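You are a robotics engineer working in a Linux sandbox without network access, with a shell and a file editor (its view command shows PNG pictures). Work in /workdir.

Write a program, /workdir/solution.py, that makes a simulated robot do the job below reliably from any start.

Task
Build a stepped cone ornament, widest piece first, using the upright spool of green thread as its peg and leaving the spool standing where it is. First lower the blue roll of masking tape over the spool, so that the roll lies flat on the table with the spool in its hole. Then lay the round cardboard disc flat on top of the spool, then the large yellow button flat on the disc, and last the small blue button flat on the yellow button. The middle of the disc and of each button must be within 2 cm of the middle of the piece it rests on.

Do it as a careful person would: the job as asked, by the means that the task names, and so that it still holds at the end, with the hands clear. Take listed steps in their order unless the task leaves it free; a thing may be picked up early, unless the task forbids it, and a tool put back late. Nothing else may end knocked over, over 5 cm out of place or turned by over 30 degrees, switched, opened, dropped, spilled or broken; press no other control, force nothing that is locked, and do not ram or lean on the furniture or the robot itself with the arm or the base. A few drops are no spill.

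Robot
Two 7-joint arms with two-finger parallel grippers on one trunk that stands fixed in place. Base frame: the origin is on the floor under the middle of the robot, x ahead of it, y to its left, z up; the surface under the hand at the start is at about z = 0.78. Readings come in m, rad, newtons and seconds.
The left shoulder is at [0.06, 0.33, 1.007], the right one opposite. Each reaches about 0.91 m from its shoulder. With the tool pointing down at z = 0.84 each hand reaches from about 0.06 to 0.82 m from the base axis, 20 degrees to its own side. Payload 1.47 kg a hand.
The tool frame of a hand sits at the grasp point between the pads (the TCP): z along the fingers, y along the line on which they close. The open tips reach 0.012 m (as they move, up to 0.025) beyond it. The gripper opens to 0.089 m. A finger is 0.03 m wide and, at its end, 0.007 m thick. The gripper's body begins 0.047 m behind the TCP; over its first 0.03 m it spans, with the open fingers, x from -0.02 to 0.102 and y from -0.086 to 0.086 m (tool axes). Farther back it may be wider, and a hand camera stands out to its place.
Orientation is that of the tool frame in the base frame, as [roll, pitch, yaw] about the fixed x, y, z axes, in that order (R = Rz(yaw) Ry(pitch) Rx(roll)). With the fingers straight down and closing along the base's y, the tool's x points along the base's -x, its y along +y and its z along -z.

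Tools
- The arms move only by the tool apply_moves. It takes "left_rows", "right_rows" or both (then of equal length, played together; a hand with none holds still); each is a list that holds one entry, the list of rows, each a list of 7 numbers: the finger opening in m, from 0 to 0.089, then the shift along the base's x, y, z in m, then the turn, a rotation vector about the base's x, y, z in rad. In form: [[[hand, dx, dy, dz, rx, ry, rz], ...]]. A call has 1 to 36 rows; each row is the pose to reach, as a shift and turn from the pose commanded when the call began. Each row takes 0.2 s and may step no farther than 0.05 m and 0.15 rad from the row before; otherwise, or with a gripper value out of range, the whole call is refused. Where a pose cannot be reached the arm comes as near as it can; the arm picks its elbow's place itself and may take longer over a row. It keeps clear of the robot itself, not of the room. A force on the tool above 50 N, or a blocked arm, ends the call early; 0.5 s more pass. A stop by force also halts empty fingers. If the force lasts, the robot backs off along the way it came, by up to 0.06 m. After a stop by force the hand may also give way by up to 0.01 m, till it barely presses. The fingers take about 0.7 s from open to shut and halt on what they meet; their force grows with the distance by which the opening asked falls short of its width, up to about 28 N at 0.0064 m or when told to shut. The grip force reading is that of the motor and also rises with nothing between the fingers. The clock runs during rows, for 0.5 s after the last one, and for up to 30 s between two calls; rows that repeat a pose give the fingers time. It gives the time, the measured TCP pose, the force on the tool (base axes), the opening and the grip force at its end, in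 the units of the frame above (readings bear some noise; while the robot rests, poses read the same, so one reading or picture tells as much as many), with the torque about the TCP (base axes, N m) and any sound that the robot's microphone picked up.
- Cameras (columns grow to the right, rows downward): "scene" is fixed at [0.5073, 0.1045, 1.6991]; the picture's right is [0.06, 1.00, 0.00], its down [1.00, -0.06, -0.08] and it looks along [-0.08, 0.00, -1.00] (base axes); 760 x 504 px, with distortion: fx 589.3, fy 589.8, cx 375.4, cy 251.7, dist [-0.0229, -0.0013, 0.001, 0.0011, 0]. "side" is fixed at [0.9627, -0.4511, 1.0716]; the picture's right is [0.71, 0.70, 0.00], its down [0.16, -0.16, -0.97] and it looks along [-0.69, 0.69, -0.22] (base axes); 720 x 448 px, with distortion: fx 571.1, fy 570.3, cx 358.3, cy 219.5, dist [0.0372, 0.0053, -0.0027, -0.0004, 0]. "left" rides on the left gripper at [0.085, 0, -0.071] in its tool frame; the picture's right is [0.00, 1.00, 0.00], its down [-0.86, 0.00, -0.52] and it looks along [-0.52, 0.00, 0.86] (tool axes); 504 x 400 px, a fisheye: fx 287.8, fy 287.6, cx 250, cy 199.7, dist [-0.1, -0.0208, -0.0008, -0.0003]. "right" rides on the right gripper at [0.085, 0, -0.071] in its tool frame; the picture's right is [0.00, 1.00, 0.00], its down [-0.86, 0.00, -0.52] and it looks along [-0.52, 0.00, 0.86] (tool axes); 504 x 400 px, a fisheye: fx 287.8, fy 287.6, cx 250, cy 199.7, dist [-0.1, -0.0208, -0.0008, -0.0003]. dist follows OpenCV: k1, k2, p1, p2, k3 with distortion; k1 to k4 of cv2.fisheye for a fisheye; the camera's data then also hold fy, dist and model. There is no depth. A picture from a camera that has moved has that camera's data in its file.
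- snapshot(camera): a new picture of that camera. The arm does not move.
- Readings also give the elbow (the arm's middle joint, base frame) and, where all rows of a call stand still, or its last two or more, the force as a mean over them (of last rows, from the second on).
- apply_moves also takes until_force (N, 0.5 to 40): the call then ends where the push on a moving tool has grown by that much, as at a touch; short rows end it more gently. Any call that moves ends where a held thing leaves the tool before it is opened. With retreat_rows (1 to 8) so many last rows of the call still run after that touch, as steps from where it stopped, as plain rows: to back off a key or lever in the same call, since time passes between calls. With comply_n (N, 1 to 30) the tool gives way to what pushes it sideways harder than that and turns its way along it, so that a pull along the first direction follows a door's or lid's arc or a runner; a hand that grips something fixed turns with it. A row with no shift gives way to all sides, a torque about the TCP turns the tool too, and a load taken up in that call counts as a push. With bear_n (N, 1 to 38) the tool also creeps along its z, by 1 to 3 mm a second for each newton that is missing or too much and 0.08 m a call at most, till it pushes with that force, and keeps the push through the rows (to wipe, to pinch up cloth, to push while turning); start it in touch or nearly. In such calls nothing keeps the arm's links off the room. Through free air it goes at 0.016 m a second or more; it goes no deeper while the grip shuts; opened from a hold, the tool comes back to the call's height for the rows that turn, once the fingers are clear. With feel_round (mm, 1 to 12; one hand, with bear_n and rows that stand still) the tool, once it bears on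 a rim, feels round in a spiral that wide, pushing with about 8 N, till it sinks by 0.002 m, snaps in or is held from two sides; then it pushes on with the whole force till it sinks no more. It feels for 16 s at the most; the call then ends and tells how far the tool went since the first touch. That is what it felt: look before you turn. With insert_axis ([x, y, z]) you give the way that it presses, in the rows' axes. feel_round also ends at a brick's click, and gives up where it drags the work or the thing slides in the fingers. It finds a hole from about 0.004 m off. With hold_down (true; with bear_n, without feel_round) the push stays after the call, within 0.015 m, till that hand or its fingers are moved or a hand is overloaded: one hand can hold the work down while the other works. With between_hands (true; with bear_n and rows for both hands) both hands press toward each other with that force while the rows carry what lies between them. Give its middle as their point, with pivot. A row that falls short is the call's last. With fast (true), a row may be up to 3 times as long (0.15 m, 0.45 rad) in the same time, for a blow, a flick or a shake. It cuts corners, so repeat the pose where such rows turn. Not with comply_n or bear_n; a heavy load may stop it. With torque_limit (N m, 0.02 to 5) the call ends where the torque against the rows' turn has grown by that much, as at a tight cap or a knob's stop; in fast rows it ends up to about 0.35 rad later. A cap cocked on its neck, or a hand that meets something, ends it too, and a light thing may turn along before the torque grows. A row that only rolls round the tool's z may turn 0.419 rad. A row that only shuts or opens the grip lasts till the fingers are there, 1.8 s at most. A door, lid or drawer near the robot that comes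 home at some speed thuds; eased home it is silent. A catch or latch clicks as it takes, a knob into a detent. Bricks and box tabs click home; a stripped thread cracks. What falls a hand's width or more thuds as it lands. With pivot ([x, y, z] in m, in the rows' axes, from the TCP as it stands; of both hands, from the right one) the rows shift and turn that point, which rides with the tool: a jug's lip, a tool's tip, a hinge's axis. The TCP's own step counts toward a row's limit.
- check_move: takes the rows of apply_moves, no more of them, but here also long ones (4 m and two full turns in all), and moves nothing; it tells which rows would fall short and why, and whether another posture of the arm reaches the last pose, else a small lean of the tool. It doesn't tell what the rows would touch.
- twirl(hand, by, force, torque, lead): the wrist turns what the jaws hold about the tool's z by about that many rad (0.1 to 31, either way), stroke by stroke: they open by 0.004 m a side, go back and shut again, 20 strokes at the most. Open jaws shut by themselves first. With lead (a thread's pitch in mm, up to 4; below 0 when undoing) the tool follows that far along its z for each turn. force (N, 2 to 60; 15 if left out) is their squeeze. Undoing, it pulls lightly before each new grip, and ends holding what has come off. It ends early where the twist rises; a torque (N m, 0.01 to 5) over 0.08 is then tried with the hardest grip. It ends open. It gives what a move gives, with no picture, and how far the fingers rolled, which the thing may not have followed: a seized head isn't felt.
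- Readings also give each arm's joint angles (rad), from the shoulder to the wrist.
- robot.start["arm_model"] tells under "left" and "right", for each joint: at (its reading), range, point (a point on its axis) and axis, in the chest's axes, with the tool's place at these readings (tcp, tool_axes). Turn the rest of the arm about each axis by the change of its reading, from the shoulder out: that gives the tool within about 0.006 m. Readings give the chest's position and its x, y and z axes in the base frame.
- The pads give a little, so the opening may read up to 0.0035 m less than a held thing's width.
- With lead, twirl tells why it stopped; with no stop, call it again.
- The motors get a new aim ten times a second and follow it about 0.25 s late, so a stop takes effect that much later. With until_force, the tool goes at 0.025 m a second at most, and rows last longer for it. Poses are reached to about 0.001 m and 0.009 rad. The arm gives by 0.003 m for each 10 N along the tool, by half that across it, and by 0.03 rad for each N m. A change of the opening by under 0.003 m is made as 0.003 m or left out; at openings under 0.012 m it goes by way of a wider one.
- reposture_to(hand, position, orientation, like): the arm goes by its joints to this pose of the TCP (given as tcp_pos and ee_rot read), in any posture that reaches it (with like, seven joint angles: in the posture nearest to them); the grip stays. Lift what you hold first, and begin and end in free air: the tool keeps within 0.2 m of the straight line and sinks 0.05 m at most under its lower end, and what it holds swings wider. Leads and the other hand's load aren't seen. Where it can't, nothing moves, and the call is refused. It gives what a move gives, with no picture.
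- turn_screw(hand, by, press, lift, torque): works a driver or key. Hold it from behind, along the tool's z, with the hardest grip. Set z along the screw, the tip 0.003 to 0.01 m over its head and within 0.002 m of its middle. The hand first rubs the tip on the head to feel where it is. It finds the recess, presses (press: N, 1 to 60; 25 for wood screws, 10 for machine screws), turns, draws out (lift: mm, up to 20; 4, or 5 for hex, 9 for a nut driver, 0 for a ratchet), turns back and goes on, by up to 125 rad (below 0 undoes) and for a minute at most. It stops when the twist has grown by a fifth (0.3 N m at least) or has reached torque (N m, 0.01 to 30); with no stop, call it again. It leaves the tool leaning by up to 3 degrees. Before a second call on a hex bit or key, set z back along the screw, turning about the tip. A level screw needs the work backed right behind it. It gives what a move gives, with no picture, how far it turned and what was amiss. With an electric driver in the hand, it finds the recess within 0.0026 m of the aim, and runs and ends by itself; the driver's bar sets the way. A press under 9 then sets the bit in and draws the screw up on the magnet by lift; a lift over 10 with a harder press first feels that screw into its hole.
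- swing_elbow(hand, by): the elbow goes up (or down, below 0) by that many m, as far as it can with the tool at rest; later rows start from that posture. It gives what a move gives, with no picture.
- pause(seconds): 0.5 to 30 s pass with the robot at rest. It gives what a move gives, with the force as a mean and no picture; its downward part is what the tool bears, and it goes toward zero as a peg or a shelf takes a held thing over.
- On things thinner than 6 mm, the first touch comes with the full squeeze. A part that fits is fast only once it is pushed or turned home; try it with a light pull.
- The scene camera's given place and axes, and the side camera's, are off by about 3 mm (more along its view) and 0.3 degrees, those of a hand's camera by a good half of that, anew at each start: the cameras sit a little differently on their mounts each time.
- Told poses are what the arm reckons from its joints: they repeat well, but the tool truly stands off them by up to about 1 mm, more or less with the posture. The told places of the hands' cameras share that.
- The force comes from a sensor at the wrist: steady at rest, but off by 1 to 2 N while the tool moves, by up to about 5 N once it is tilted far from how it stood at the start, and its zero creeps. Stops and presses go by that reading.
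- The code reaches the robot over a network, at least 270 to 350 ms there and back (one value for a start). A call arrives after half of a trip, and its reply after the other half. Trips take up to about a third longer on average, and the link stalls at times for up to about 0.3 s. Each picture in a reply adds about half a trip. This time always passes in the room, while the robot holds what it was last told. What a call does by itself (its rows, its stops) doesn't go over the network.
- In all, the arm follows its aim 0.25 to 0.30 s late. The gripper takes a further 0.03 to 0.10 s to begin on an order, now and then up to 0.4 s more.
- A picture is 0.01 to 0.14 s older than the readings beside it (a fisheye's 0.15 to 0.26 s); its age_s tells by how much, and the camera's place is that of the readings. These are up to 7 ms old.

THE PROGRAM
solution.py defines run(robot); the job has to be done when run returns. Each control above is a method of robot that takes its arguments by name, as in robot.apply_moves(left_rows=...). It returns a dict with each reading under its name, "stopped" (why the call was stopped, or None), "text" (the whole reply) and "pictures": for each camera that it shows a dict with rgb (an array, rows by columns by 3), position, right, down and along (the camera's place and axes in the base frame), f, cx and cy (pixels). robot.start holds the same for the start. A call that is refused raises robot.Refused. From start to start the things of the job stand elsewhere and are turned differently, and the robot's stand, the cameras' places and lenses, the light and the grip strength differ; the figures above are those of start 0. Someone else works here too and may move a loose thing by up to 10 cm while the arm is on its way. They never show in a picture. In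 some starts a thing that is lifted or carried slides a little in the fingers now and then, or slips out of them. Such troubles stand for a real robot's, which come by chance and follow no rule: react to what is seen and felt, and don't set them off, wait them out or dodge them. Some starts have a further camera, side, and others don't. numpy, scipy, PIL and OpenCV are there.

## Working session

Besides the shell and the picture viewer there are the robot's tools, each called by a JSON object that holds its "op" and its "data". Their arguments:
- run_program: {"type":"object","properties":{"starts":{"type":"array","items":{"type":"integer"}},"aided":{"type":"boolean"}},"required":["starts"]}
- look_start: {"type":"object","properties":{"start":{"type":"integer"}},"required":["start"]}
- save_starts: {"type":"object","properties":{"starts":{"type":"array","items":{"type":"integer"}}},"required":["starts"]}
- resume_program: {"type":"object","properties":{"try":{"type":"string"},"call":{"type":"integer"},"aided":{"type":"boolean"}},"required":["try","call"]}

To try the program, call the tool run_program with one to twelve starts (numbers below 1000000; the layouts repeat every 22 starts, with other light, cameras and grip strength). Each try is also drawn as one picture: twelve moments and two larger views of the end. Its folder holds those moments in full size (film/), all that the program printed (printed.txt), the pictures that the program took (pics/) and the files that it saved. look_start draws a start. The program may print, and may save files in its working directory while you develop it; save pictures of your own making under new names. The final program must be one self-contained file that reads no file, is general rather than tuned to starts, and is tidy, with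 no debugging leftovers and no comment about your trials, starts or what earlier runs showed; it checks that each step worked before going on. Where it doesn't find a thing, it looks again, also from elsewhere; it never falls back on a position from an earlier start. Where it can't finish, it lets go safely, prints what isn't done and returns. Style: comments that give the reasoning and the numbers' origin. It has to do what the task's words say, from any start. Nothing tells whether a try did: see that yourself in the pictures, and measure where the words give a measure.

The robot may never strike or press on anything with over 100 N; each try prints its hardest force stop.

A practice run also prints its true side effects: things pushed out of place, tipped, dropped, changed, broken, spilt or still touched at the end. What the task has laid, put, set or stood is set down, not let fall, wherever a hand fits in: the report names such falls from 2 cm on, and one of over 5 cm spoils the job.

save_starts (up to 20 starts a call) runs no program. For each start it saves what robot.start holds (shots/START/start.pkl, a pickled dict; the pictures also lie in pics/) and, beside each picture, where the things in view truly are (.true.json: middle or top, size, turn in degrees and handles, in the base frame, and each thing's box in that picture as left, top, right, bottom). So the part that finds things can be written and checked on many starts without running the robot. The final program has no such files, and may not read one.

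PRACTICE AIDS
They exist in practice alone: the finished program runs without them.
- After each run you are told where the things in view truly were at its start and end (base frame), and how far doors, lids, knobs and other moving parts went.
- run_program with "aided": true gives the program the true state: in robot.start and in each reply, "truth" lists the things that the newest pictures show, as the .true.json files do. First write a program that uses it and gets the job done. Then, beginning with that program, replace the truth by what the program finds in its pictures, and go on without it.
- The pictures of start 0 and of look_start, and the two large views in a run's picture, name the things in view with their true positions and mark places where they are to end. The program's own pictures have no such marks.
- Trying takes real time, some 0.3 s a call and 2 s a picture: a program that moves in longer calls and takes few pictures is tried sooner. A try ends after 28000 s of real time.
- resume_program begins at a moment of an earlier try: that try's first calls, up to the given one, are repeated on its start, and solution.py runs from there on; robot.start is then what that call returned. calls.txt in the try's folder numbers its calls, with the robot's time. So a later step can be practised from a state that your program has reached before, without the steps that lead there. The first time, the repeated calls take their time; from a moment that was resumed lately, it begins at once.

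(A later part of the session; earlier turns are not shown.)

View /tmp/m0.png

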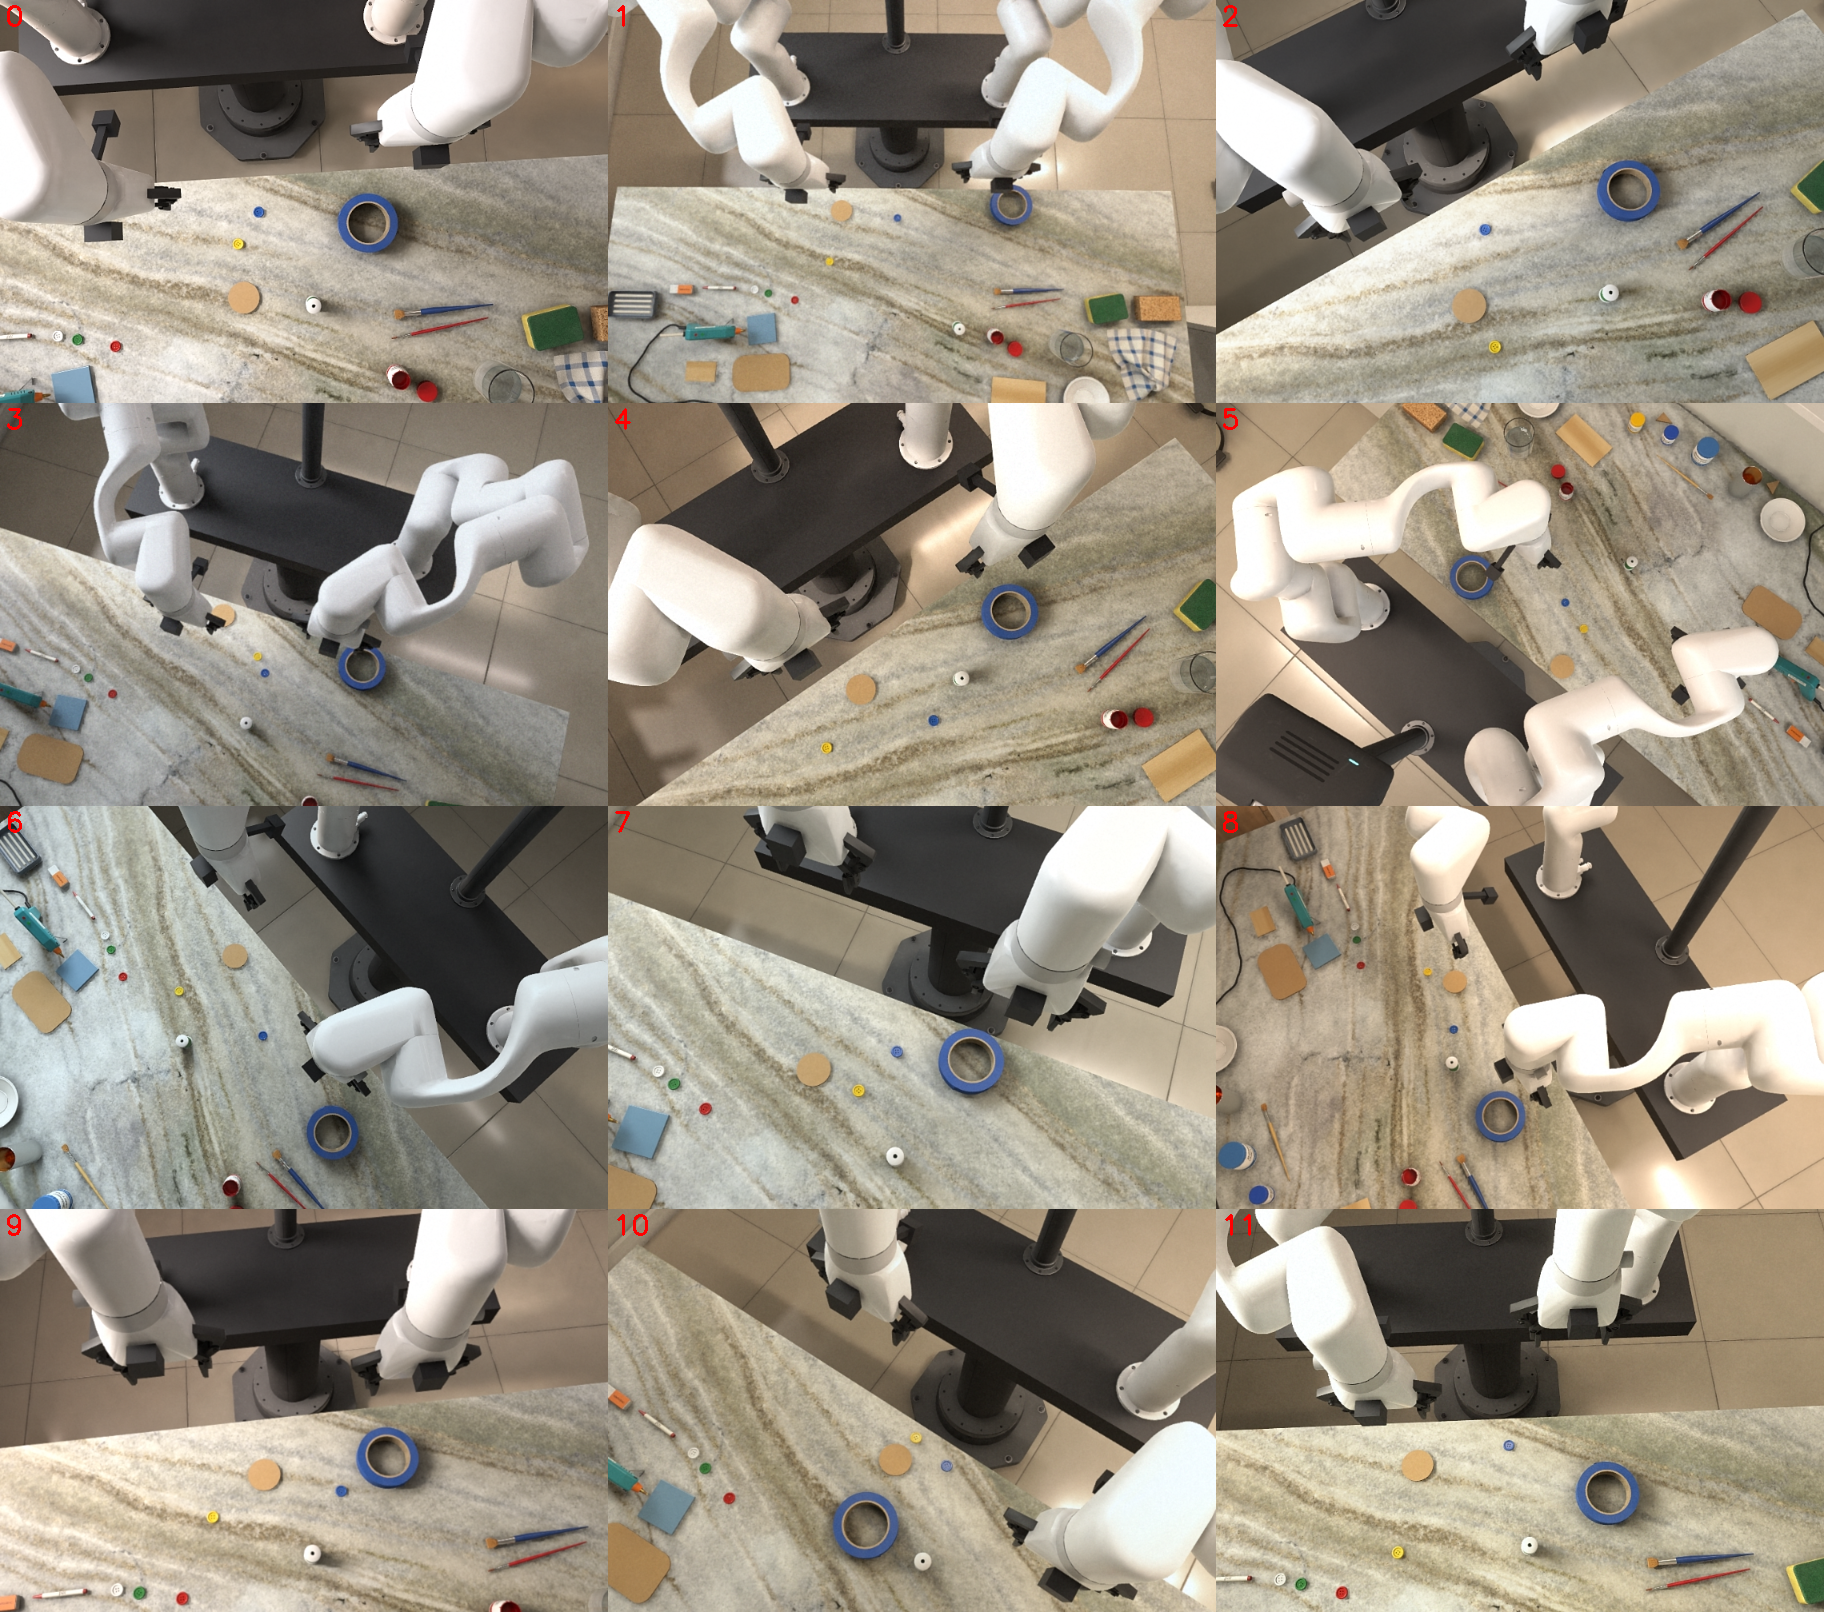

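View /tmp/m1.png

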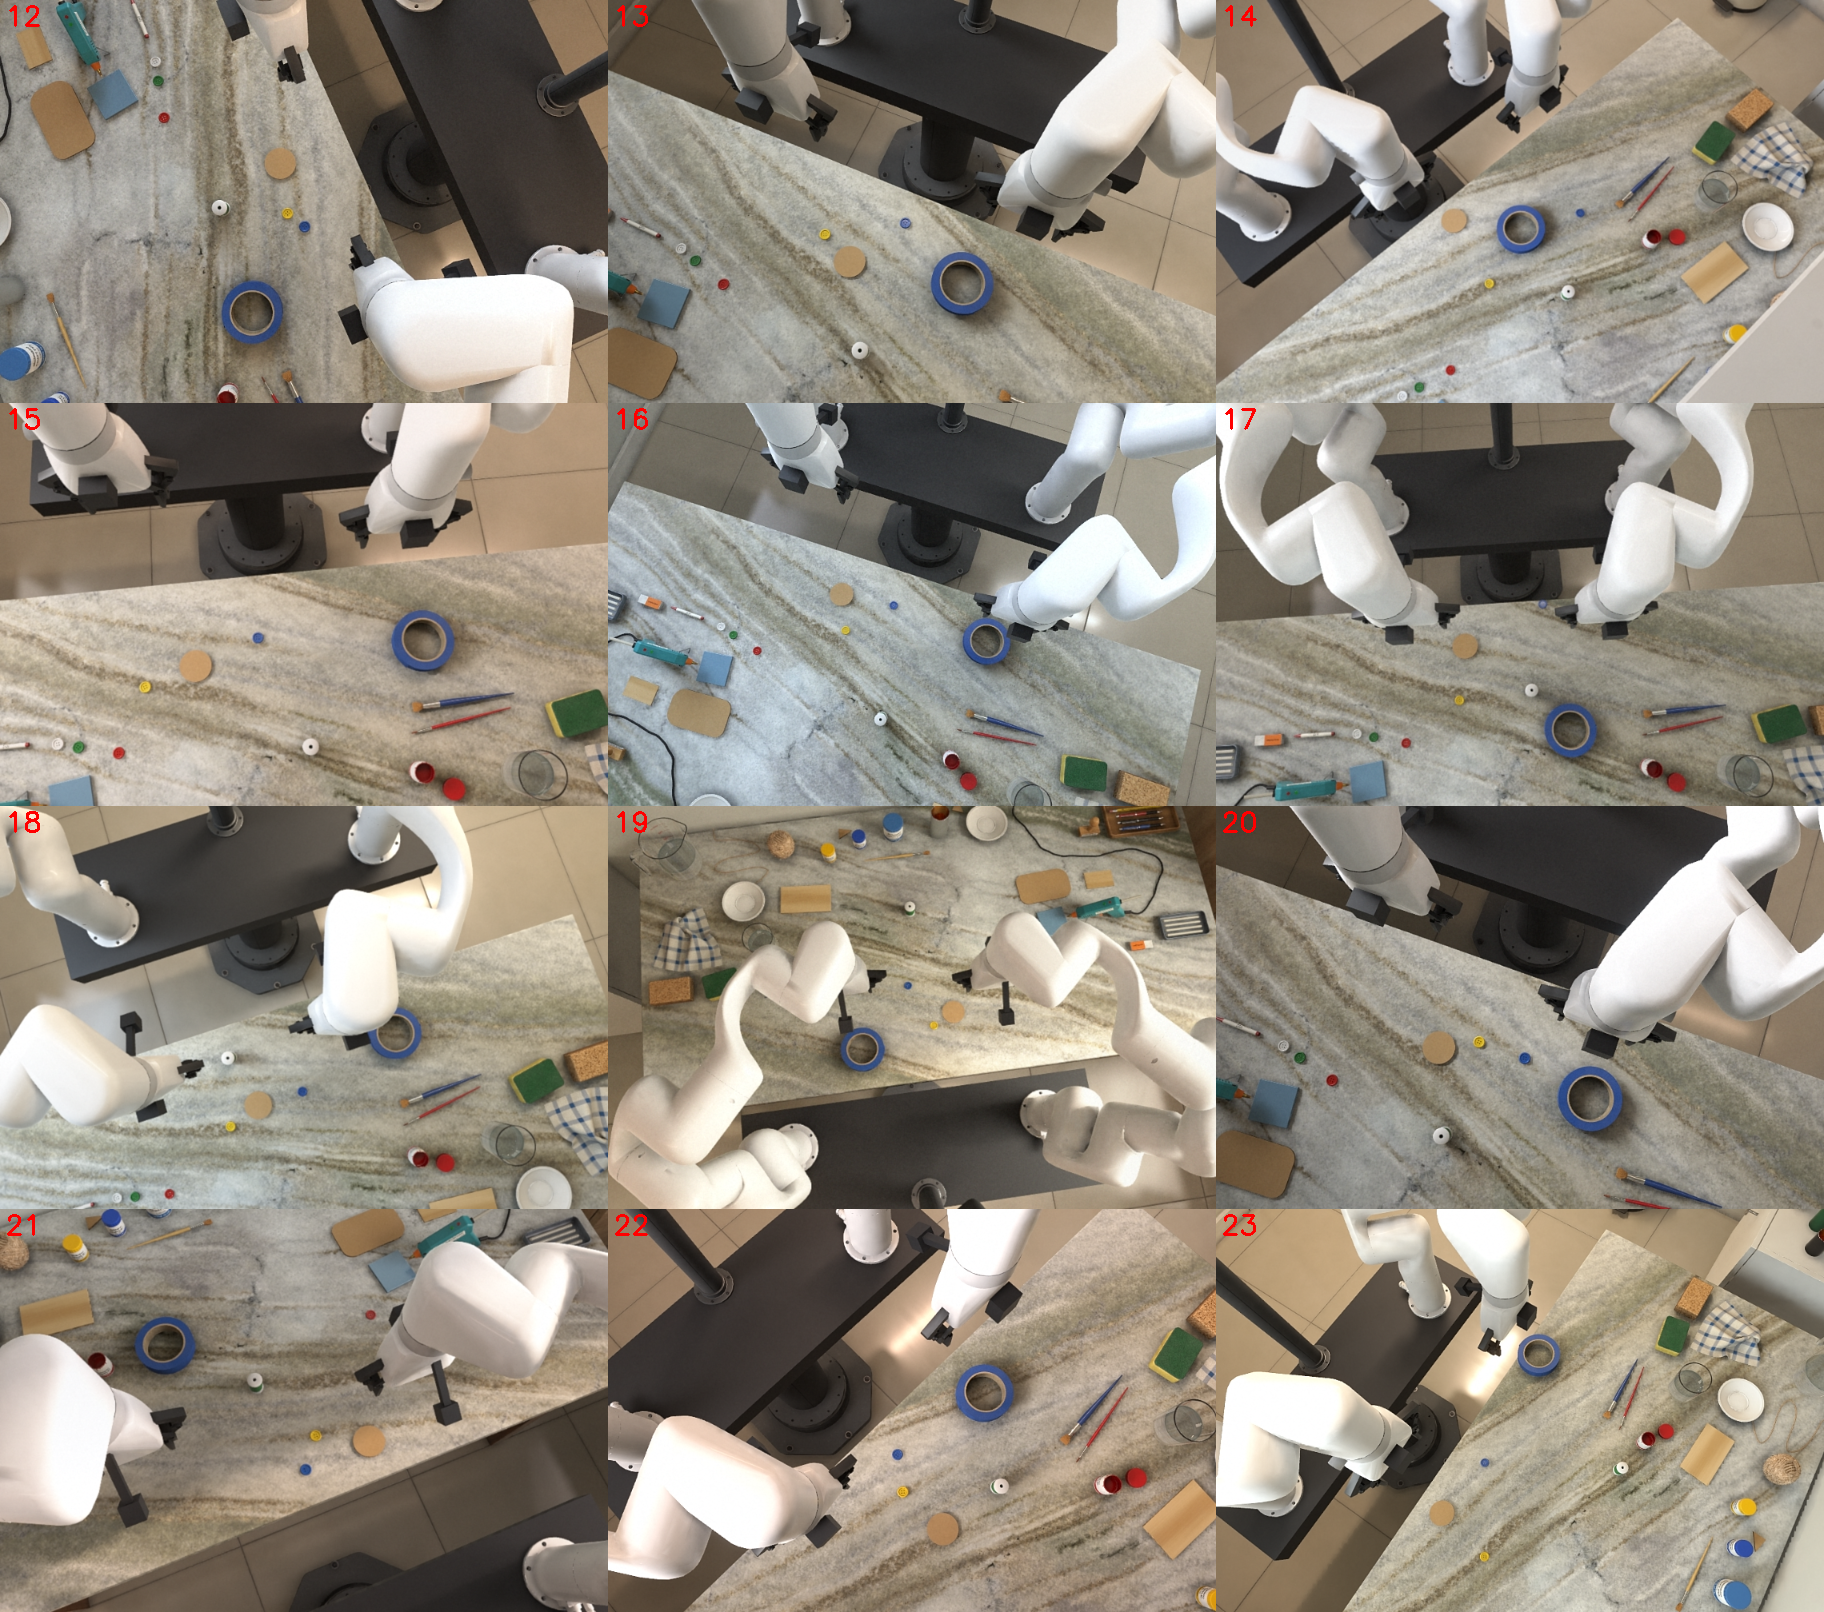

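```bash
cd /workdir; python3 -c "
import cv2,numpy as np
a=cv2.imread('shots/0/pics/000_side.png')
g=cv2.resize(a[0:160,110:470],None,fx=3,fy=3,interpolation=cv2.INTER_CUBIC)
o=cv2.resize(a[245:405,310:670],None,fx=3,fy=3,interpolation=cv2.INTER_CUBIC)
cv2.imwrite('/tmp/a.png',np.vstack([g,o]))
ims=[np.hstack([cv2.imread(f'shots/{s}/pics/000_{c}.png')[:400,:504] if cv2.imread(f'shots/{s}/pics/000_{c}.png').shape[:2]==(400,504) else cv2.resize(cv2.imread(f'shots/{s}/pics/000_{c}.png'),(504,400)) for c in ['right','left','side']]) for s in (3,6,8)]
cv2.imwrite('/tmp/b.png',np.vstack(ims))
"
python3 - <<'E'
import pickle
for s in range(0,40,3):
    d=pickle.load(open(f'/workdir/shots/{s}/start.pkl','rb'))
    print(s,[(c,p['rgb'].shape[:2],p['f'],p['model']) for c,p in d['pictures'].items()], d['left_ee_rot'], d['pictures']['side']['position'])
E
```

```text
0 [('scene', (504, 760), 589.3, 'radial'), ('right', (400, 504), 287.8, 'fisheye'), ('left', (400, 504), 287.8, 'fisheye'), ('side', (448, 720), 571.1, 'radial')] [3.141, 0.0, -3.14] [ 0.9627 -0.4511  1.0716]
3 [('scene', (504, 760), 662.2, 'radial'), ('right', (400, 504), 287.8, 'fisheye'), ('left', (400, 504), 287.8, 'fisheye'), ('side', (448, 720), 607.3, 'radial')] [3.142, 0.0, -3.141] [0.0407 0.8298 1.1363]
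6 [('scene', (504, 760), 535.1, 'radial'), ('right', (400, 504), 287.8, 'fisheye'), ('left', (400, 504), 287.8, 'fisheye'), ('side', (448, 720), 530.0, 'radial')] [-3.142, 0.0, 3.141] [ 0.887  -0.6147  1.2274]
9 [('scene', (504, 760), 588.6, 'radial'), ('right', (400, 504), 287.8, 'fisheye'), ('left', (400, 504), 287.8, 'fisheye'), ('side', (448, 720), 607.3, 'radial')] [-3.142, 0.002, 3.142] [0.742  0.6488 1.1427]
12 [('scene', (504, 760), 590.9, 'radial'), ('right', (400, 504), 287.8, 'fisheye'), ('left', (400, 504), 287.8, 'fisheye'), ('side', (448, 720), 607.3, 'radial')] [3.14, -0.002, -3.14] [0.4006 1.0736 1.1482]
15 [('scene', (504, 760), 642.9, 'radial'), ('right', (400, 504), 287.8, 'fisheye'), ('left', (400, 504), 287.8, 'fisheye'), ('side', (448, 720), 607.3, 'radial')] [3.14, 0.0, -3.14] [0.7704 0.8253 1.1375]
18 [('scene', (504, 760), 539.7, 'radial'), ('right', (400, 504), 287.8, 'fisheye'), ('left', (400, 504), 287.8, 'fisheye'), ('side', (448, 720), 578.5, 'radial')] [3.14, 0.0, 3.141] [0.6705 0.7054 1.2466]
21 [('scene', (504, 760), 654.1, 'radial'), ('right', (400, 504), 287.8, 'fisheye'), ('left', (400, 504), 287.8, 'fisheye'), ('side', (448, 720), 607.3, 'radial')] [-3.142, 0.0, -3.142] [ 0.9997 -0.551   1.138 ]
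24 [('scene', (504, 760), 602.3, 'radial'), ('right', (400, 504), 287.8, 'fisheye'), ('left', (400, 504), 287.8, 'fisheye'), ('side', (448, 720), 559.0, 'radial')] [-3.14, 0.002, 3.141] [ 1.0518 -0.4403  1.1242]
27 [('scene', (504, 760), 437.1, 'radial'), ('right', (400, 504), 287.8, 'fisheye'), ('left', (400, 504), 287.8, 'fisheye'), ('side', (448, 720), 573.0, 'radial')] [3.141, 0.0, -3.141] [ 0.9192 -0.4565  1.2451]
30 [('scene', (504, 760), 589.8, 'radial'), ('right', (400, 504), 287.8, 'fisheye'), ('left', (400, 504), 287.8, 'fisheye'), ('side', (448, 720), 533.3, 'radial')] [-3.142, 0.0, -3.142] [ 0.7128 -0.6173  1.2608]
33 [('scene', (504, 760), 658.1, 'radial'), ('right', (400, 504), 287.8, 'fisheye'), ('left', (400, 504), 287.8, 'fisheye'), ('side', (448, 720), 548.5, 'radial')] [3.142, 0.0, 3.14] [ 0.9026 -0.5576  1.1953]
36 [('scene', (504, 760), 501.0, 'radial'), ('right', (400, 504), 287.8, 'fisheye'), ('left', (400, 504), 287.8, 'fisheye'), ('side', (448, 720), 607.3, 'radial')] [3.141, 0.0, -3.141] [ 0.4187 -0.6833  1.1205]
39 [('scene', (504, 760), 601.9, 'radial'), ('right', (400, 504), 287.8, 'fisheye'), ('left', (400, 504), 287.8, 'fisheye'), ('side', (448, 720), 604.4, 'radial')] [3.134, 0.0, -3.14] [ 0.9319 -0.5419  1.0993]
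```

View /tmp/a.png

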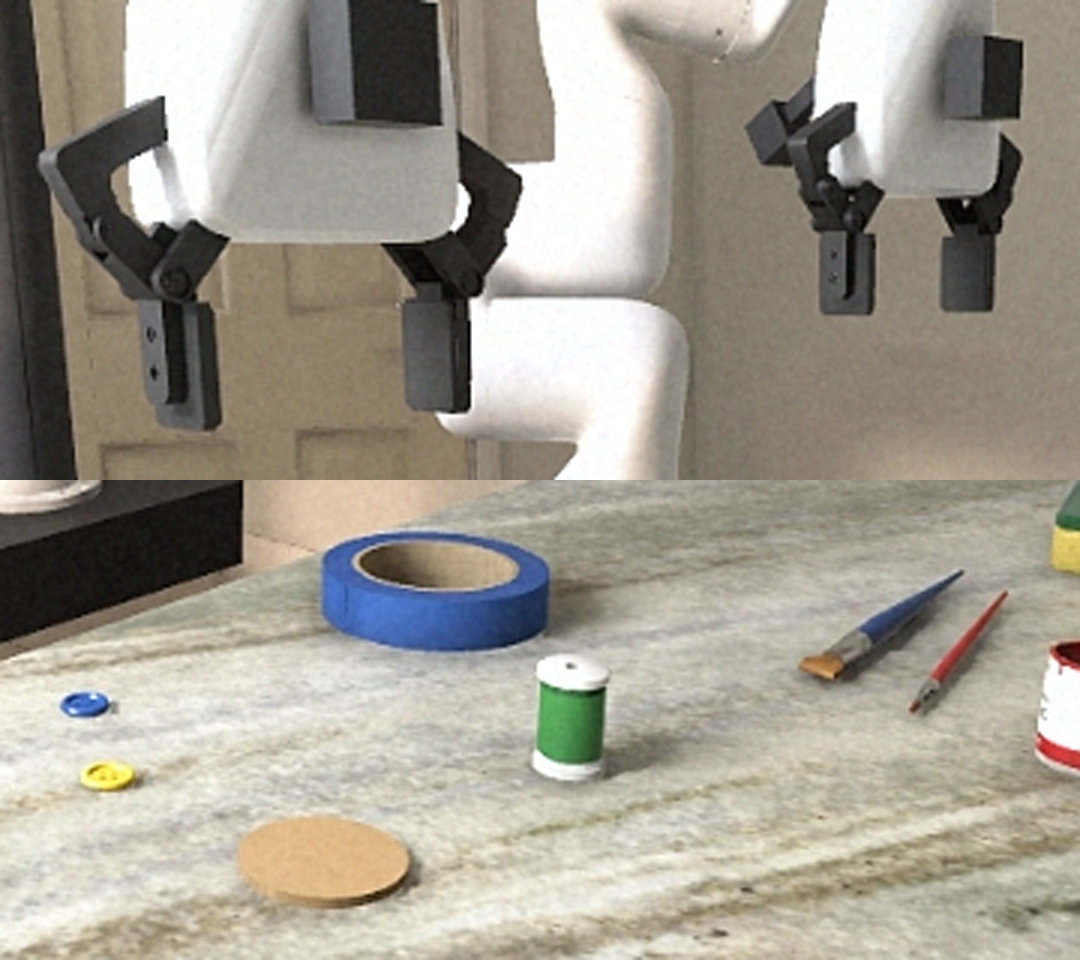

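View /tmp/b.png

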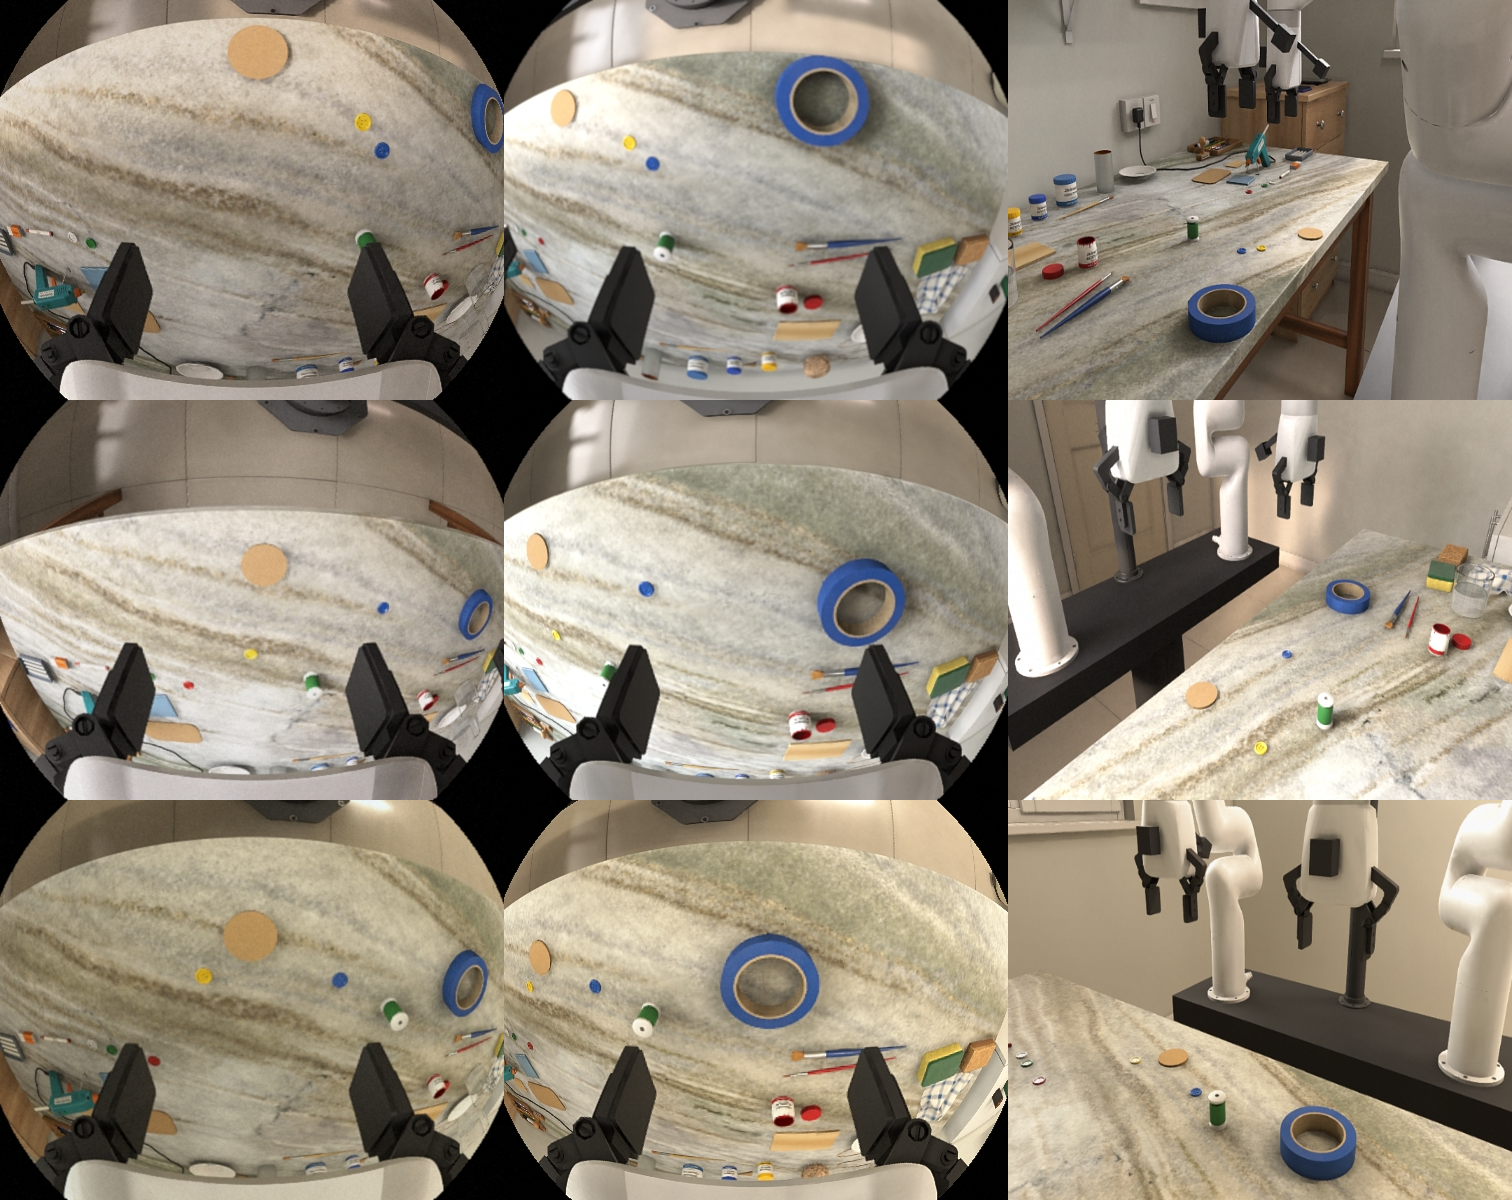

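```bash
mkdir -p /workdir/dev; cd /workdir; cat > solution.py <<'E'
import numpy as np, time
from scipy.spatial.transform import Rotation as Rot

def run(robot):
    st={'r':robot.start}
    def pose(h):
        r=st['r']; return np.array(r[h+'_tcp_pos']), Rot.from_euler('xyz',r[h+'_ee_rot'])
    def move(h,p,R,w,n=None,hold=0,**kw):
        p0,R0=pose(h)
        d=np.array(p)-p0; rv=(R*R0.inv()).as_rotvec()
        n=n or max(1,int(np.ceil(max(np.linalg.norm(d)/0.04,np.linalg.norm(rv)/0.14))))
        rows=[[w,*(d*k/n),*(rv*k/n)] for k in range(1,n+1)]
        rows+= [rows[-1]]*hold
        t=time.time()
        r=getattr(robot,'apply_moves')(**{h+'_rows':[rows]},**kw)
        st['r']=r
        print(h,'->',np.round(p,4),w,'| t',r['time'],r[h+'_tcp_pos'],r[h+'_ee_rot'],r[h+'_grip_width'],r[h+'_contact_force'],r[h+'_grasp_force'],r['stopped'],list(r['pictures']),'real',round(time.time()-t,1))
        return r
    D=Rot.from_euler('xyz',[np.pi,0,np.pi])
    print(robot.start['truth'][:2] if isinstance(robot.start['truth'],list) else robot.start['truth'])
    print([a for a in dir(robot) if not a.startswith('_')])
    r=move('right',[0.5,-0.15,0.85],D,0.089)
    print(r['text']); print([k for k in r])
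    for w in (0.089,0.075,0.066,0.058,0.045,0.034,0.028,0.021,0.014,0.0):
        move('right',[0.5,-0.15,0.812],D,w,hold=4)
        r=move('right',[0.5,-0.15,0.785],D,w,n=18,until_force=3)
        if w==0.089: print(r['text'])
        r=robot.pause(seconds=0.5); st['r']=r
        print('  pause',r['right_tcp_pos'],r['right_contact_force'],r['right_ft_torque'],r['right_grip_width'])
        move('right',[0.5,-0.15,0.812],D,w)
    r=robot.snapshot(camera='scene'); print(r['text'],list(r))
    r=robot.check_move(left_rows=[[[0.089,0.37,-0.2,-0.25,0,0,0],[0.089,0.39,-0.3,-0.25,0,0,0]]]); print({k:v for k,v in r.items() if k!='pictures'})
    r=robot.check_move(left_rows=[[[0.089,0.1,-0.1,-0.2,0,0,0]]]); print({k:v for k,v in r.items() if k!='pictures'})
    move('right',[0.5,-0.15,0.95],D,0.089)
E
```

```text
(no output)
```

{"op": "run_program", "data": {"starts": [0], "aided": true}}

```text
start 0: the program ran to its end; ended at 75 s after 45 calls; force stops 0; side effects: none; picture: runs/003_start0/film.png
truly, at the start (base frame, m): masking tape middle [0.491, 0.235, 0.792], turned -13.0 degrees; marble table top [0.785, 0.0, 0.78], turned -90.0 degrees; cardboard disc middle [0.618, -0.011, 0.782], turned -43.0 degrees; thread spool middle [0.637, 0.121, 0.801], turned -90.0 degrees; button middle [0.515, -0.016, 0.782], turned 139.0 degrees; button middle [0.456, 0.027, 0.782], turned 109.0 degrees; button middle [0.695, -0.262, 0.782], turned -90.0 degrees; button middle [0.678, -0.335, 0.782], turned 51.0 degrees; wide blue brush middle [0.665, 0.37, 0.786], turned -88.0 degrees; button middle [0.669, -0.372, 0.782], turned 98.0 degrees; thin red brush middle [0.7, 0.36, 0.783], turned -82.0 degrees
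truly, at the end (base frame, m): masking tape middle [0.491, 0.235, 0.792], turned -13.0 degrees; marble table top [0.785, 0.0, 0.78], turned -90.0 degrees; cardboard disc middle [0.618, -0.011, 0.782], turned -43.0 degrees; thread spool middle [0.637, 0.121, 0.801], turned -90.0 degrees; button middle [0.515, -0.016, 0.782], turned 139.0 degrees; button middle [0.456, 0.027, 0.782], turned 109.0 degrees; button middle [0.695, -0.262, 0.782], turned -90.0 degrees; button middle [0.678, -0.335, 0.782], turned 51.0 degrees; button middle [0.669, -0.372, 0.782], turned 98.0 degrees; drip tile middle [0.77, -0.345, 0.783], turned -82.0 degrees; crayon middle [0.665, -0.47, 0.784], turned -90.0 degrees; wide blue brush middle [0.665, 0.37, 0.786], turned -88.0 degrees; hot glue gun middle [0.77, -0.47, 0.832], turned 90.0 degrees; thin red brush middle [0.7, 0.36, 0.783], turned -82.0 degrees; glue gun trigger middle [0.77, -0.464, 0.815], turned to -0.0 degrees (shut 0.0, open 24.0)
truly, parts that move: glue gun trigger turns from 0 (shut) to 24 (open) degrees: -0 at the start, -0 to -0 on the way, -0 at the end
t_top_z': [0.78, 0.786]}]}
{'stopped': None, 'text': 'every row is in reach', 'every row is in reach': '', 'truth': [{'name': 'masking tape', 'centre': [0.491, 0.235, 0.792], 'size': [0.112, 0.112, 0.025], 'yaw': -13.0, 'tilt': 0, 'foot_top_z': [0.78, 0.805]}, {'name': 'marble table', 'top': [0.785, 0.0, 0.78], 'size': [1.56, 0.77], 'yaw': -90.0}, {'name': 'cardboard disc', 'centre': [0.618, -0.011, 0.782], 'size': [0.06, 0.06, 0.004], 'yaw': -43.0, 'tilt': 0, 'foot_top_z': [0.78, 0.784]}, {'name': 'thread spool', 'centre': [0.637, 0.121, 0.801], 'size': [0.028, 0.028, 0.043], 'yaw': -90.0, 'tilt': 0, 'foot_top_z': [0.78, 0.823]}, {'name': 'button', 'centre': [0.515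, -0.016, 0.782], 'size': [0.022, 0.021, 0.004], 'yaw': 139.0, 'tilt': 0, 'foot_top_z': [0.78, 0.784]}, {'name': 'button', 'centre': [0.456, 0.027, 0.782], 'size': [0.022, 0.021, 0.004], 'yaw': 109.0, 'tilt': 0, 'foot_top_z': [0.78, 0.784]}, {'name': 'button', 'centre': [0.695, -0.262, 0.782], 'size': [0.022, 0.021, 0.004], 'yaw': -90.0, 'tilt': 0, 'foot_top_z': [0.78, 0.784]}, {'name': 'button', 'centre': [0.678, -0.335, 0.782], 'size': [0.022, 0.021, 0.004], 'yaw': 51.0, 'tilt': 0, 'foot_top_z': [0.78, 0.784]}, {'name': 'button', 'centre': [0.669, -0.372, 0.782], 'size': [0.022, 0.021, 0.004], 'yaw': 98.0, 'tilt': 0, 'foot_top_z': [0.78, 0.784]}, {'name': 'drip tile', 'centre': [0.77, -0.345, 0.783], 'size': [0.075, 0.075, 0.006], 'yaw': -82.0, 'tilt': 0, 'foot_top_z': [0.78, 0.786]}, {'name': 'crayon', 'centre': [0.665, -0.47, 0.784], 'size': [0.092, 0.008, 0.008], 'yaw': -90.0, 'tilt': 0, 'foot_top_z': [0.78, 0.788]}, {'name': 'wide blue brush', 'centre': [0.665, 0.37, 0.786], 'size': [0.19, 0.018, 0.012], 'yaw': -88.0, 'tilt': 0, 'foot_top_z': [0.78, 0.792]}, {'name': 'glue gun trigger', 'centre': [0.77, -0.464, 0.815], 'moves': 'turns', 'axis': [-1.0, 0.0, 0.0], 'pivot': [0.77, -0.451, 0.83], 'now': -0.0, 'shut_open': [0.0, 24.0]}, {'name': 'hot glue gun', 'centre': [0.77, -0.47, 0.832], 'size': [0.193, 0.055, 0.106], 'yaw': 90.0, 'tilt': 0, 'foot_top_z': [0.779, 0.885]}, {'name': 'cardboard base', 'centre': [0.88, -0.34, 0.782], 'size': [0.15, 0.09, 0.004], 'yaw': -86.0, 'tilt': 0, 'foot_top_z': [0.78, 0.784]}, {'name': 'thin red brush', 'centre': [0.7, 0.36, 0.783], 'size': [0.19, 0.006, 0.006], 'yaw': -82.0, 'tilt': 0, 'foot_top_z': [0.78, 0.786]}]}
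right -> [ 0.5  -0.15  0.95] 0.089 | t 75.2 [0.5002, -0.1514, 0.9498] [3.138, 0.002, -3.138] 0.0887 [-0.1, 0.3, -0.6] 0.1 None [] real 1.0
```

```bash
cd /workdir; ls runs/003_start0 runs/003_start0/pics runs/003_start0/film | head -60; cut -c1-420 runs/003_start0/printed.txt; head -8 runs/003_start0/calls.txt | cut -c1-300
```

```text
runs/003_start0:
calls.txt
film
film.png
pics
printed.txt
solution.py

runs/003_start0/film:
00_0s.png
01_8s.png
02_15s.png
03_23s.png
04_30s.png
05_37s.png
06_50s.png
07_56s.png
08_63s.png
09_70s.png
10_73s.png
11_75s.png

runs/003_start0/pics:
000_left.json
000_left.png
000_right.json
000_right.png
000_scene.json
000_scene.png
000_side.json
000_side.png
052_scene.json
052_scene.png
[{'name': 'masking tape', 'centre': [0.491, 0.235, 0.792], 'size': [0.112, 0.112, 0.025], 'yaw': -13.0, 'tilt': 0, 'foot_top_z': [0.78, 0.805]}, {'name': 'marble table', 'top': [0.785, 0.0, 0.78], 'size': [1.56, 0.77], 'yaw': -90.0}]
['Refused', 'start']
right -> [ 0.5  -0.15  0.85] 0.089 | t 1.7 [0.4996, -0.15, 0.8502] [-3.142, -0.003, -3.14] 0.0887 [-0.1, 0.1, 0.2] 0.0 None [] real 1.1
time: 1.7
left_tcp_pos: [0.3835, 0.2592, 1.0636]
left_ee_rot: [3.141, 0.0, -3.14]
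left_contact_force: [0.0, 0.1, 0.1]
left_ft_torque: [0.0, 0.01, 0.0]
left_grip_width: 0.0887
left_grasp_force: 0.1
left_joint angles: [0.801, -0.569, -0.44, 2.229, -0.232, 1.442, -2.686]
left_elbow: [-0.006, 0.4299, 1.2791]
right_tcp_pos: [0.4996, -0.15, 0.8502]
right_ee_rot: [-3.142, -0.003, -3.14]
right_contact_force: [-0.1, 0.1, 0.2]
right_ft_torque: [-0.01, -0.02, -0.01]
right_grip_width: 0.0887
right_grasp_force: 0.0
right_joint angles: [0.887, 0.206, -0.51, 2.18, 0.141, 0.791, -2.857]
right_elbow: [0.1459, -0.2649, 1.284]
right joints allow a turn about the tool's z of: [6.283, -0.175]
chest position: [-0.0001, 0.0002, 1.007]
chest axes: [[1.0, 0.0, 0.0001], [0.0, 1.0, 0.0], [-0.0001, 0.0, 1.0]]
['stopped', 'text', 'time', 'left_tcp_pos', 'left_ee_rot', 'left_contact_force', 'left_ft_torque', 'left_grip_width', 'left_grasp_force', 'left_joint angles', 'left_elbow', 'right_tcp_pos', 'right_ee_rot', 'right_contact_force', 'right_ft_torque', 'right_grip_width', 'right_grasp_force', 'right_joint angles', 'right_elbow', "right joints allow a turn about the tool's z of", 'chest position', 'chest axes', 'truth', 'p
right -> [ 0.5   -0.15   0.812] 0.089 | t 3.6 [0.5, -0.1501, 0.8121] [-3.139, 0.005, -3.14] 0.0887 [0.0, -0.1, 0.0] 0.0 None [] real 1.1
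right -> [ 0.5   -0.15   0.785] 0.089 | t 7.6 [0.5003, -0.1502, 0.7921] [-3.139, 0.003, -3.14] 0.0887 [0.1, -0.1, 0.5] 0.1 stopped in row 15 (right hand): the force on the tool changed by as much as was asked; the commanded pose now lies on the row's line, as far along as the tool got [] real 2.3
time: 7.6
left_tcp_pos: [0.3837, 0.2593, 1.0636]
left_ee_rot: [3.141, 0.0, -3.14]
left_contact_force: [0.0, 0.0, 0.3]
left_ft_torque: [0.01, 0.0, 0.0]
left_grip_width: 0.0887
left_grasp_force: 0.1
left_joint angles: [0.801, -0.569, -0.44, 2.229, -0.232, 1.442, -2.686]
left_elbow: [-0.006, 0.4299, 1.2791]
right_tcp_pos: [0.5003, -0.1502, 0.7921]
right_ee_rot: [-3.139, 0.003, -3.14]
right_contact_force: [0.1, -0.1, 0.5]
right_ft_torque: [0.01, 0.03, 0.01]
right_grip_width: 0.0887
right_grasp_force: 0.1
right_joint angles: [0.873, 0.337, -0.485, 2.215, 0.257, 0.639, -2.937]
right_elbow: [0.169, -0.2379, 1.268]
right joints allow a turn about the tool's z of: [6.283, -0.175]
chest position: [0.0, 0.0002, 1.007]
chest axes: [[1.0, 0.0, 0.0], [0.0, 1.0, 0.0], [0.0, 0.0, 1.0]]
stopped in row 15 (right hand): the force on the tool changed by as much as was asked; the commanded pose now lies on the row's line, as far along as the tool got
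  pause [0.5003, -0.1501, 0.7921] [0.0, 0.0, 0.3] [0.0, 0.03, 0.0] 0.0887
right -> [ 0.5   -0.15   0.812] 0.089 | t 10.0 [0.4998, -0.1503, 0.8113] [3.134, -0.003, 3.135] 0.0887 [0.2, 0.2, -0.2] 0.0 None [] real 0.7
right -> [ 0.5   -0.15   0.812] 0.075 | t 11.9 [0.5001, -0.149, 0.8125] [-3.14, -0.003, -3.14] 0.0749 [0.2, 0.1, -0.1] 0.1 None [] real 1.1
right -> [ 0.5   -0.15   0.785] 0.075 | t 15.2 [0.5, -0.1497, 0.7974] [-3.14, 0.003, -3.14] 0.0749 [0.0, 0.0, 0.6] 0.2 stopped in row 12 (right hand): the force on the tool changed by as much as was asked; the commanded pose now lies on the row's line, as far along as the tool got [] real 1.8
  pause [0.5, -0.1496, 0.7974] [-0.1, -0.1, 0.6] [-0.03, 0.02, 0.0] 0.0749
right -> [ 0.5   -0.15   0.812] 0.075 | t 17.9 [0.5003, -0.1503, 0.8122] [-3.14, -0.002, -3.142] 0.0749 [-0.3, 0.2, -0.4] 0.0 None [] real 0.7
right -> [ 0.5   -0.15   0.812] 0.066 | t 19.9 [0.5002, -0.1502, 0.8119] [-3.14, -0.004, -3.142] 0.0661 [-0.2, 0.2, -0.4] 0.1 None [] real 1.0
right -> [ 0.5   -0.15   0.785] 0.066 | t 22.8 [0.4998, -0.1496, 0.7994] [3.141, -0.004, -3.142] 0.0661 [-0.3, -0.1, 0.4] 0.2 stopped in row 10 (right hand): the force on the tool changed by as much as was asked; the commanded pose now lies on the row's line, as far along as the tool got [] real 1.6
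  pause [0.4999, -0.1496, 0.7994] [-0.1, -0.1, 0.1] [0.0, 0.0, -0.01] 0.0661
right -> [ 0.5   -0.15   0.812] 0.066 | t 25.3 [0.4998, -0.1503, 0.8124] [-3.14, 0.007, 3.141] 0.0661 [0.0, 0.3, -0.1] 0.0 None [] real 0.7
right -> [ 0.5   -0.15   0.812] 0.058 | t 27.1 [0.4996, -0.1501, 0.8116] [3.137, 0.0, -3.14] 0.058 [0.0, 0.2, 0.0] 0.1 None [] real 1.0
right -> [ 0.5   -0.15   0.785] 0.058 | t 29.8 [0.4999, -0.1501, 0.8016] [3.138, 0.0, -3.14] 0.058 [-0.1, 0.1, 0.4] 0.1 stopped in row 9 (right hand): the force on the tool changed by as much as was asked; the commanded pose now lies on the row's line, as far along as the tool got [] real 1.5
  pause [0.4999, -0.1501, 0.8016] [0.0, 0.0, 0.2] [-0.03, 0.0, 0.01] 0.058
right -> [ 0.5   -0.15   0.812] 0.058 | t 32.3 [0.5004, -0.1499, 0.8119] [-3.136, 0.0, -3.14] 0.058 [-0.1, 0.0, -0.2] 0.0 None [] real 0.7
right -> [ 0.5   -0.15   0.812] 0.045 | t 34.2 [0.4995, -0.1501, 0.8115] [3.138, 0.0, -3.14] 0.0448 [0.1, 0.1, -0.2] 0.2 None [] real 1.1
right -> [ 0.5   -0.15   0.785] 0.045 | t 36.6 [0.4999, -0.1504, 0.8034] [3.14, -0.001, -3.14] 0.0448 [0.0, 0.1, 0.1] 0.2 stopped in row 8 (right hand): the force on the tool changed by as much as was asked; the commanded pose now lies on the row's line, as far along as the tool got [] real 1.4
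  pause [0.5, -0.1504, 0.8034] [-0.2, 0.1, 0.2] [-0.04, -0.01, 0.0] 0.0448
right -> [ 0.5   -0.15   0.812] 0.045 | t 39.0 [0.5, -0.1502, 0.8115] [3.138, 0.0, 3.134] 0.0448 [0.0, 0.2, -0.3] 0.0 None [] real 0.6
right -> [ 0.5   -0.15   0.812] 0.034 | t 40.8 [0.5, -0.1497, 0.8126] [-3.137, -0.002, -3.14] 0.034 [-0.1, 0.1, -0.2] 0.1 None [] real 1.0
right -> [ 0.5   -0.15   0.785] 0.034 | t 43.1 [0.5002, -0.1498, 0.8045] [-3.137, -0.002, -3.14] 0.034 [-0.1, 0.2, -0.2] 0.1 stopped in row 7 (right hand): the force on the tool changed by as much as was asked; the commanded pose now lies on the row's line, as far along as the tool got [] real 1.3
  pause [0.5003, -0.1497, 0.8045] [0.0, 0.3, -0.2] [-0.06, 0.0, 0.0] 0.034
right -> [ 0.5   -0.15   0.812] 0.034 | t 45.8 [0.4997, -0.1502, 0.8118] [3.138, 0.0, -3.14] 0.034 [0.1, -0.1, -0.2] 0.1 None [] real 0.8
right -> [ 0.5   -0.15   0.812] 0.028 | t 47.7 [0.4999, -0.1501, 0.812] [-3.136, 0.0, -3.14] 0.0281 [0.4, 0.1, 0.0] 0.0 None [] real 1.1
right -> [ 0.5   -0.15   0.785] 0.028 | t 49.9 [0.4999, -0.1496, 0.8049] [-3.136, -0.002, -3.14] 0.0281 [-0.1, 0.2, -0.2] 0.2 stopped in row 7 (right hand): the force on the tool changed by as much as was asked; the commanded pose now lies on the row's line, as far along as the tool got [] real 1.2
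  pause [0.5, -0.1496, 0.8049] [0.0, 0.2, -0.1] [-0.05, 0.0, -0.01] 0.0281
right -> [ 0.5   -0.15   0.812] 0.028 | t 52.4 [0.5, -0.1506, 0.812] [3.138, 0.0, -3.139] 0.0281 [-0.1, 0.2, -0.2] 0.1 None [] real 0.6
right -> [ 0.5   -0.15   0.812] 0.021 | t 54.3 [0.5003, -0.1498, 0.8117] [3.138, 0.005, 3.136] 0.0209 [0.0, 0.0, -0.2] 0.0 None [] real 1.0
right -> [ 0.5   -0.15   0.785] 0.021 | t 56.5 [0.4999, -0.1495, 0.8053] [3.14, 0.003, 3.136] 0.0209 [0.0, 0.1, 0.2] 0.0 stopped in row 7 (right hand): the force on the tool changed by as much as was asked; the commanded pose now lies on the row's line, as far along as the tool got [] real 1.2
  pause [0.5, -0.1495, 0.8053] [0.0, 0.0, 0.1] [-0.02, 0.01, -0.01] 0.0209
right -> [ 0.5   -0.15   0.812] 0.021 | t 59.0 [0.5, -0.1502, 0.8117] [-3.136, -0.005, -3.138] 0.0209 [0.0, 0.0, -0.1] 0.1 None [] real 0.6
right -> [ 0.5   -0.15   0.812] 0.014 | t 60.8 [0.4999, -0.1501, 0.8119] [3.138, 0.005, 3.136] 0.014 [-0.2, -0.1, -0.2] 0.1 None [] real 1.0
right -> [ 0.5   -0.15   0.785] 0.014 | t 63.0 [0.4999, -0.15, 0.8051] [3.138, 0.004, 3.136] 0.014 [-0.1, 0.2, 0.1] 0.0 stopped in row 6 (right hand): the force on the tool changed by as much as was asked; the commanded pose now lies on the row's line, as far along as the tool got [] real 1.3
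  pause [0.4999, -0.1501, 0.8051] [-0.1, 0.0, 0.0] [-0.02, -0.01, -0.03] 0.014
right -> [ 0.5   -0.15   0.812] 0.014 | t 65.5 [0.5004, -0.1499, 0.812] [-3.137, -0.005, -3.138] 0.014 [0.0, 0.0, -0.2] 0.1 None [] real 0.7
right -> [ 0.5   -0.15   0.812] 0.0 | t 67.3 [0.4996, -0.1499, 0.8118] [3.138, 0.005, -3.138] 0.0 [0.2, 0.0, -0.4] 22.7 None [] real 1.2
right -> [ 0.5   -0.15   0.785] 0.0 | t 69.7 [0.5, -0.1501, 0.8042] [3.14, 0.003, -3.138] 0.0 [0.1, -0.1, 0.3] 22.1 stopped in row 7 (right hand): the force on the tool changed by as much as was asked; the commanded pose now lies on the row's line, as far along as the tool got [] real 1.6
  pause [0.5, -0.1501, 0.8042] [0.1, -0.1, 0.0] [0.01, 0.01, -0.01] 0.0
right -> [ 0.5   -0.15   0.812] 0.0 | t 72.2 [0.4993, -0.1495, 0.8116] [-3.135, -0.005, 3.137] 0.0 [-0.5, 0.0, -0.4] 22.6 None [] real 0.7
taken ['stopped', 'text', 'taken', 'truth', 'pictures']
{'stopped': None, 'text': 'left hand would fall short: row 1, 2 (row 1: the arm is stretched; short by 0.026 m and 0.0 rad; no clear posture reaches the last pose from here)', 'left hand would fall short': 'row 1, 2 (row 1: the arm is stretched; short by 0.026 m and 0.0 rad; no clear posture reaches the last pose from here)', 'truth': [{'name': 'masking tape', 'centre': [0.491, 0.235, 0.792], 'size': [0.112, 0.112, 0
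{'stopped': None, 'text': 'every row is in reach', 'every row is in reach': '', 'truth': [{'name': 'masking tape', 'centre': [0.491, 0.235, 0.792], 'size': [0.112, 0.112, 0.025], 'yaw': -13.0, 'tilt': 0, 'foot_top_z': [0.78, 0.805]}, {'name': 'marble table', 'top': [0.785, 0.0, 0.78], 'size': [1.56, 0.77], 'yaw': -90.0}, {'name': 'cardboard disc', 'centre': [0.618, -0.011, 0.782], 'size': [0.06, 0.06, 0.004], 'yaw': 
right -> [ 0.5  -0.15  0.95] 0.089 | t 75.2 [0.5002, -0.1514, 0.9498] [3.138, 0.002, -3.138] 0.0887 [-0.1, 0.3, -0.6] 0.1 None [] real 1.0
1 1.7 s apply_moves
2 3.6 s apply_moves
3 7.6 s apply_moves
4 8.9 s pause
5 10.0 s apply_moves
6 11.9 s apply_moves
7 15.2 s apply_moves
8 16.6 s pause
```

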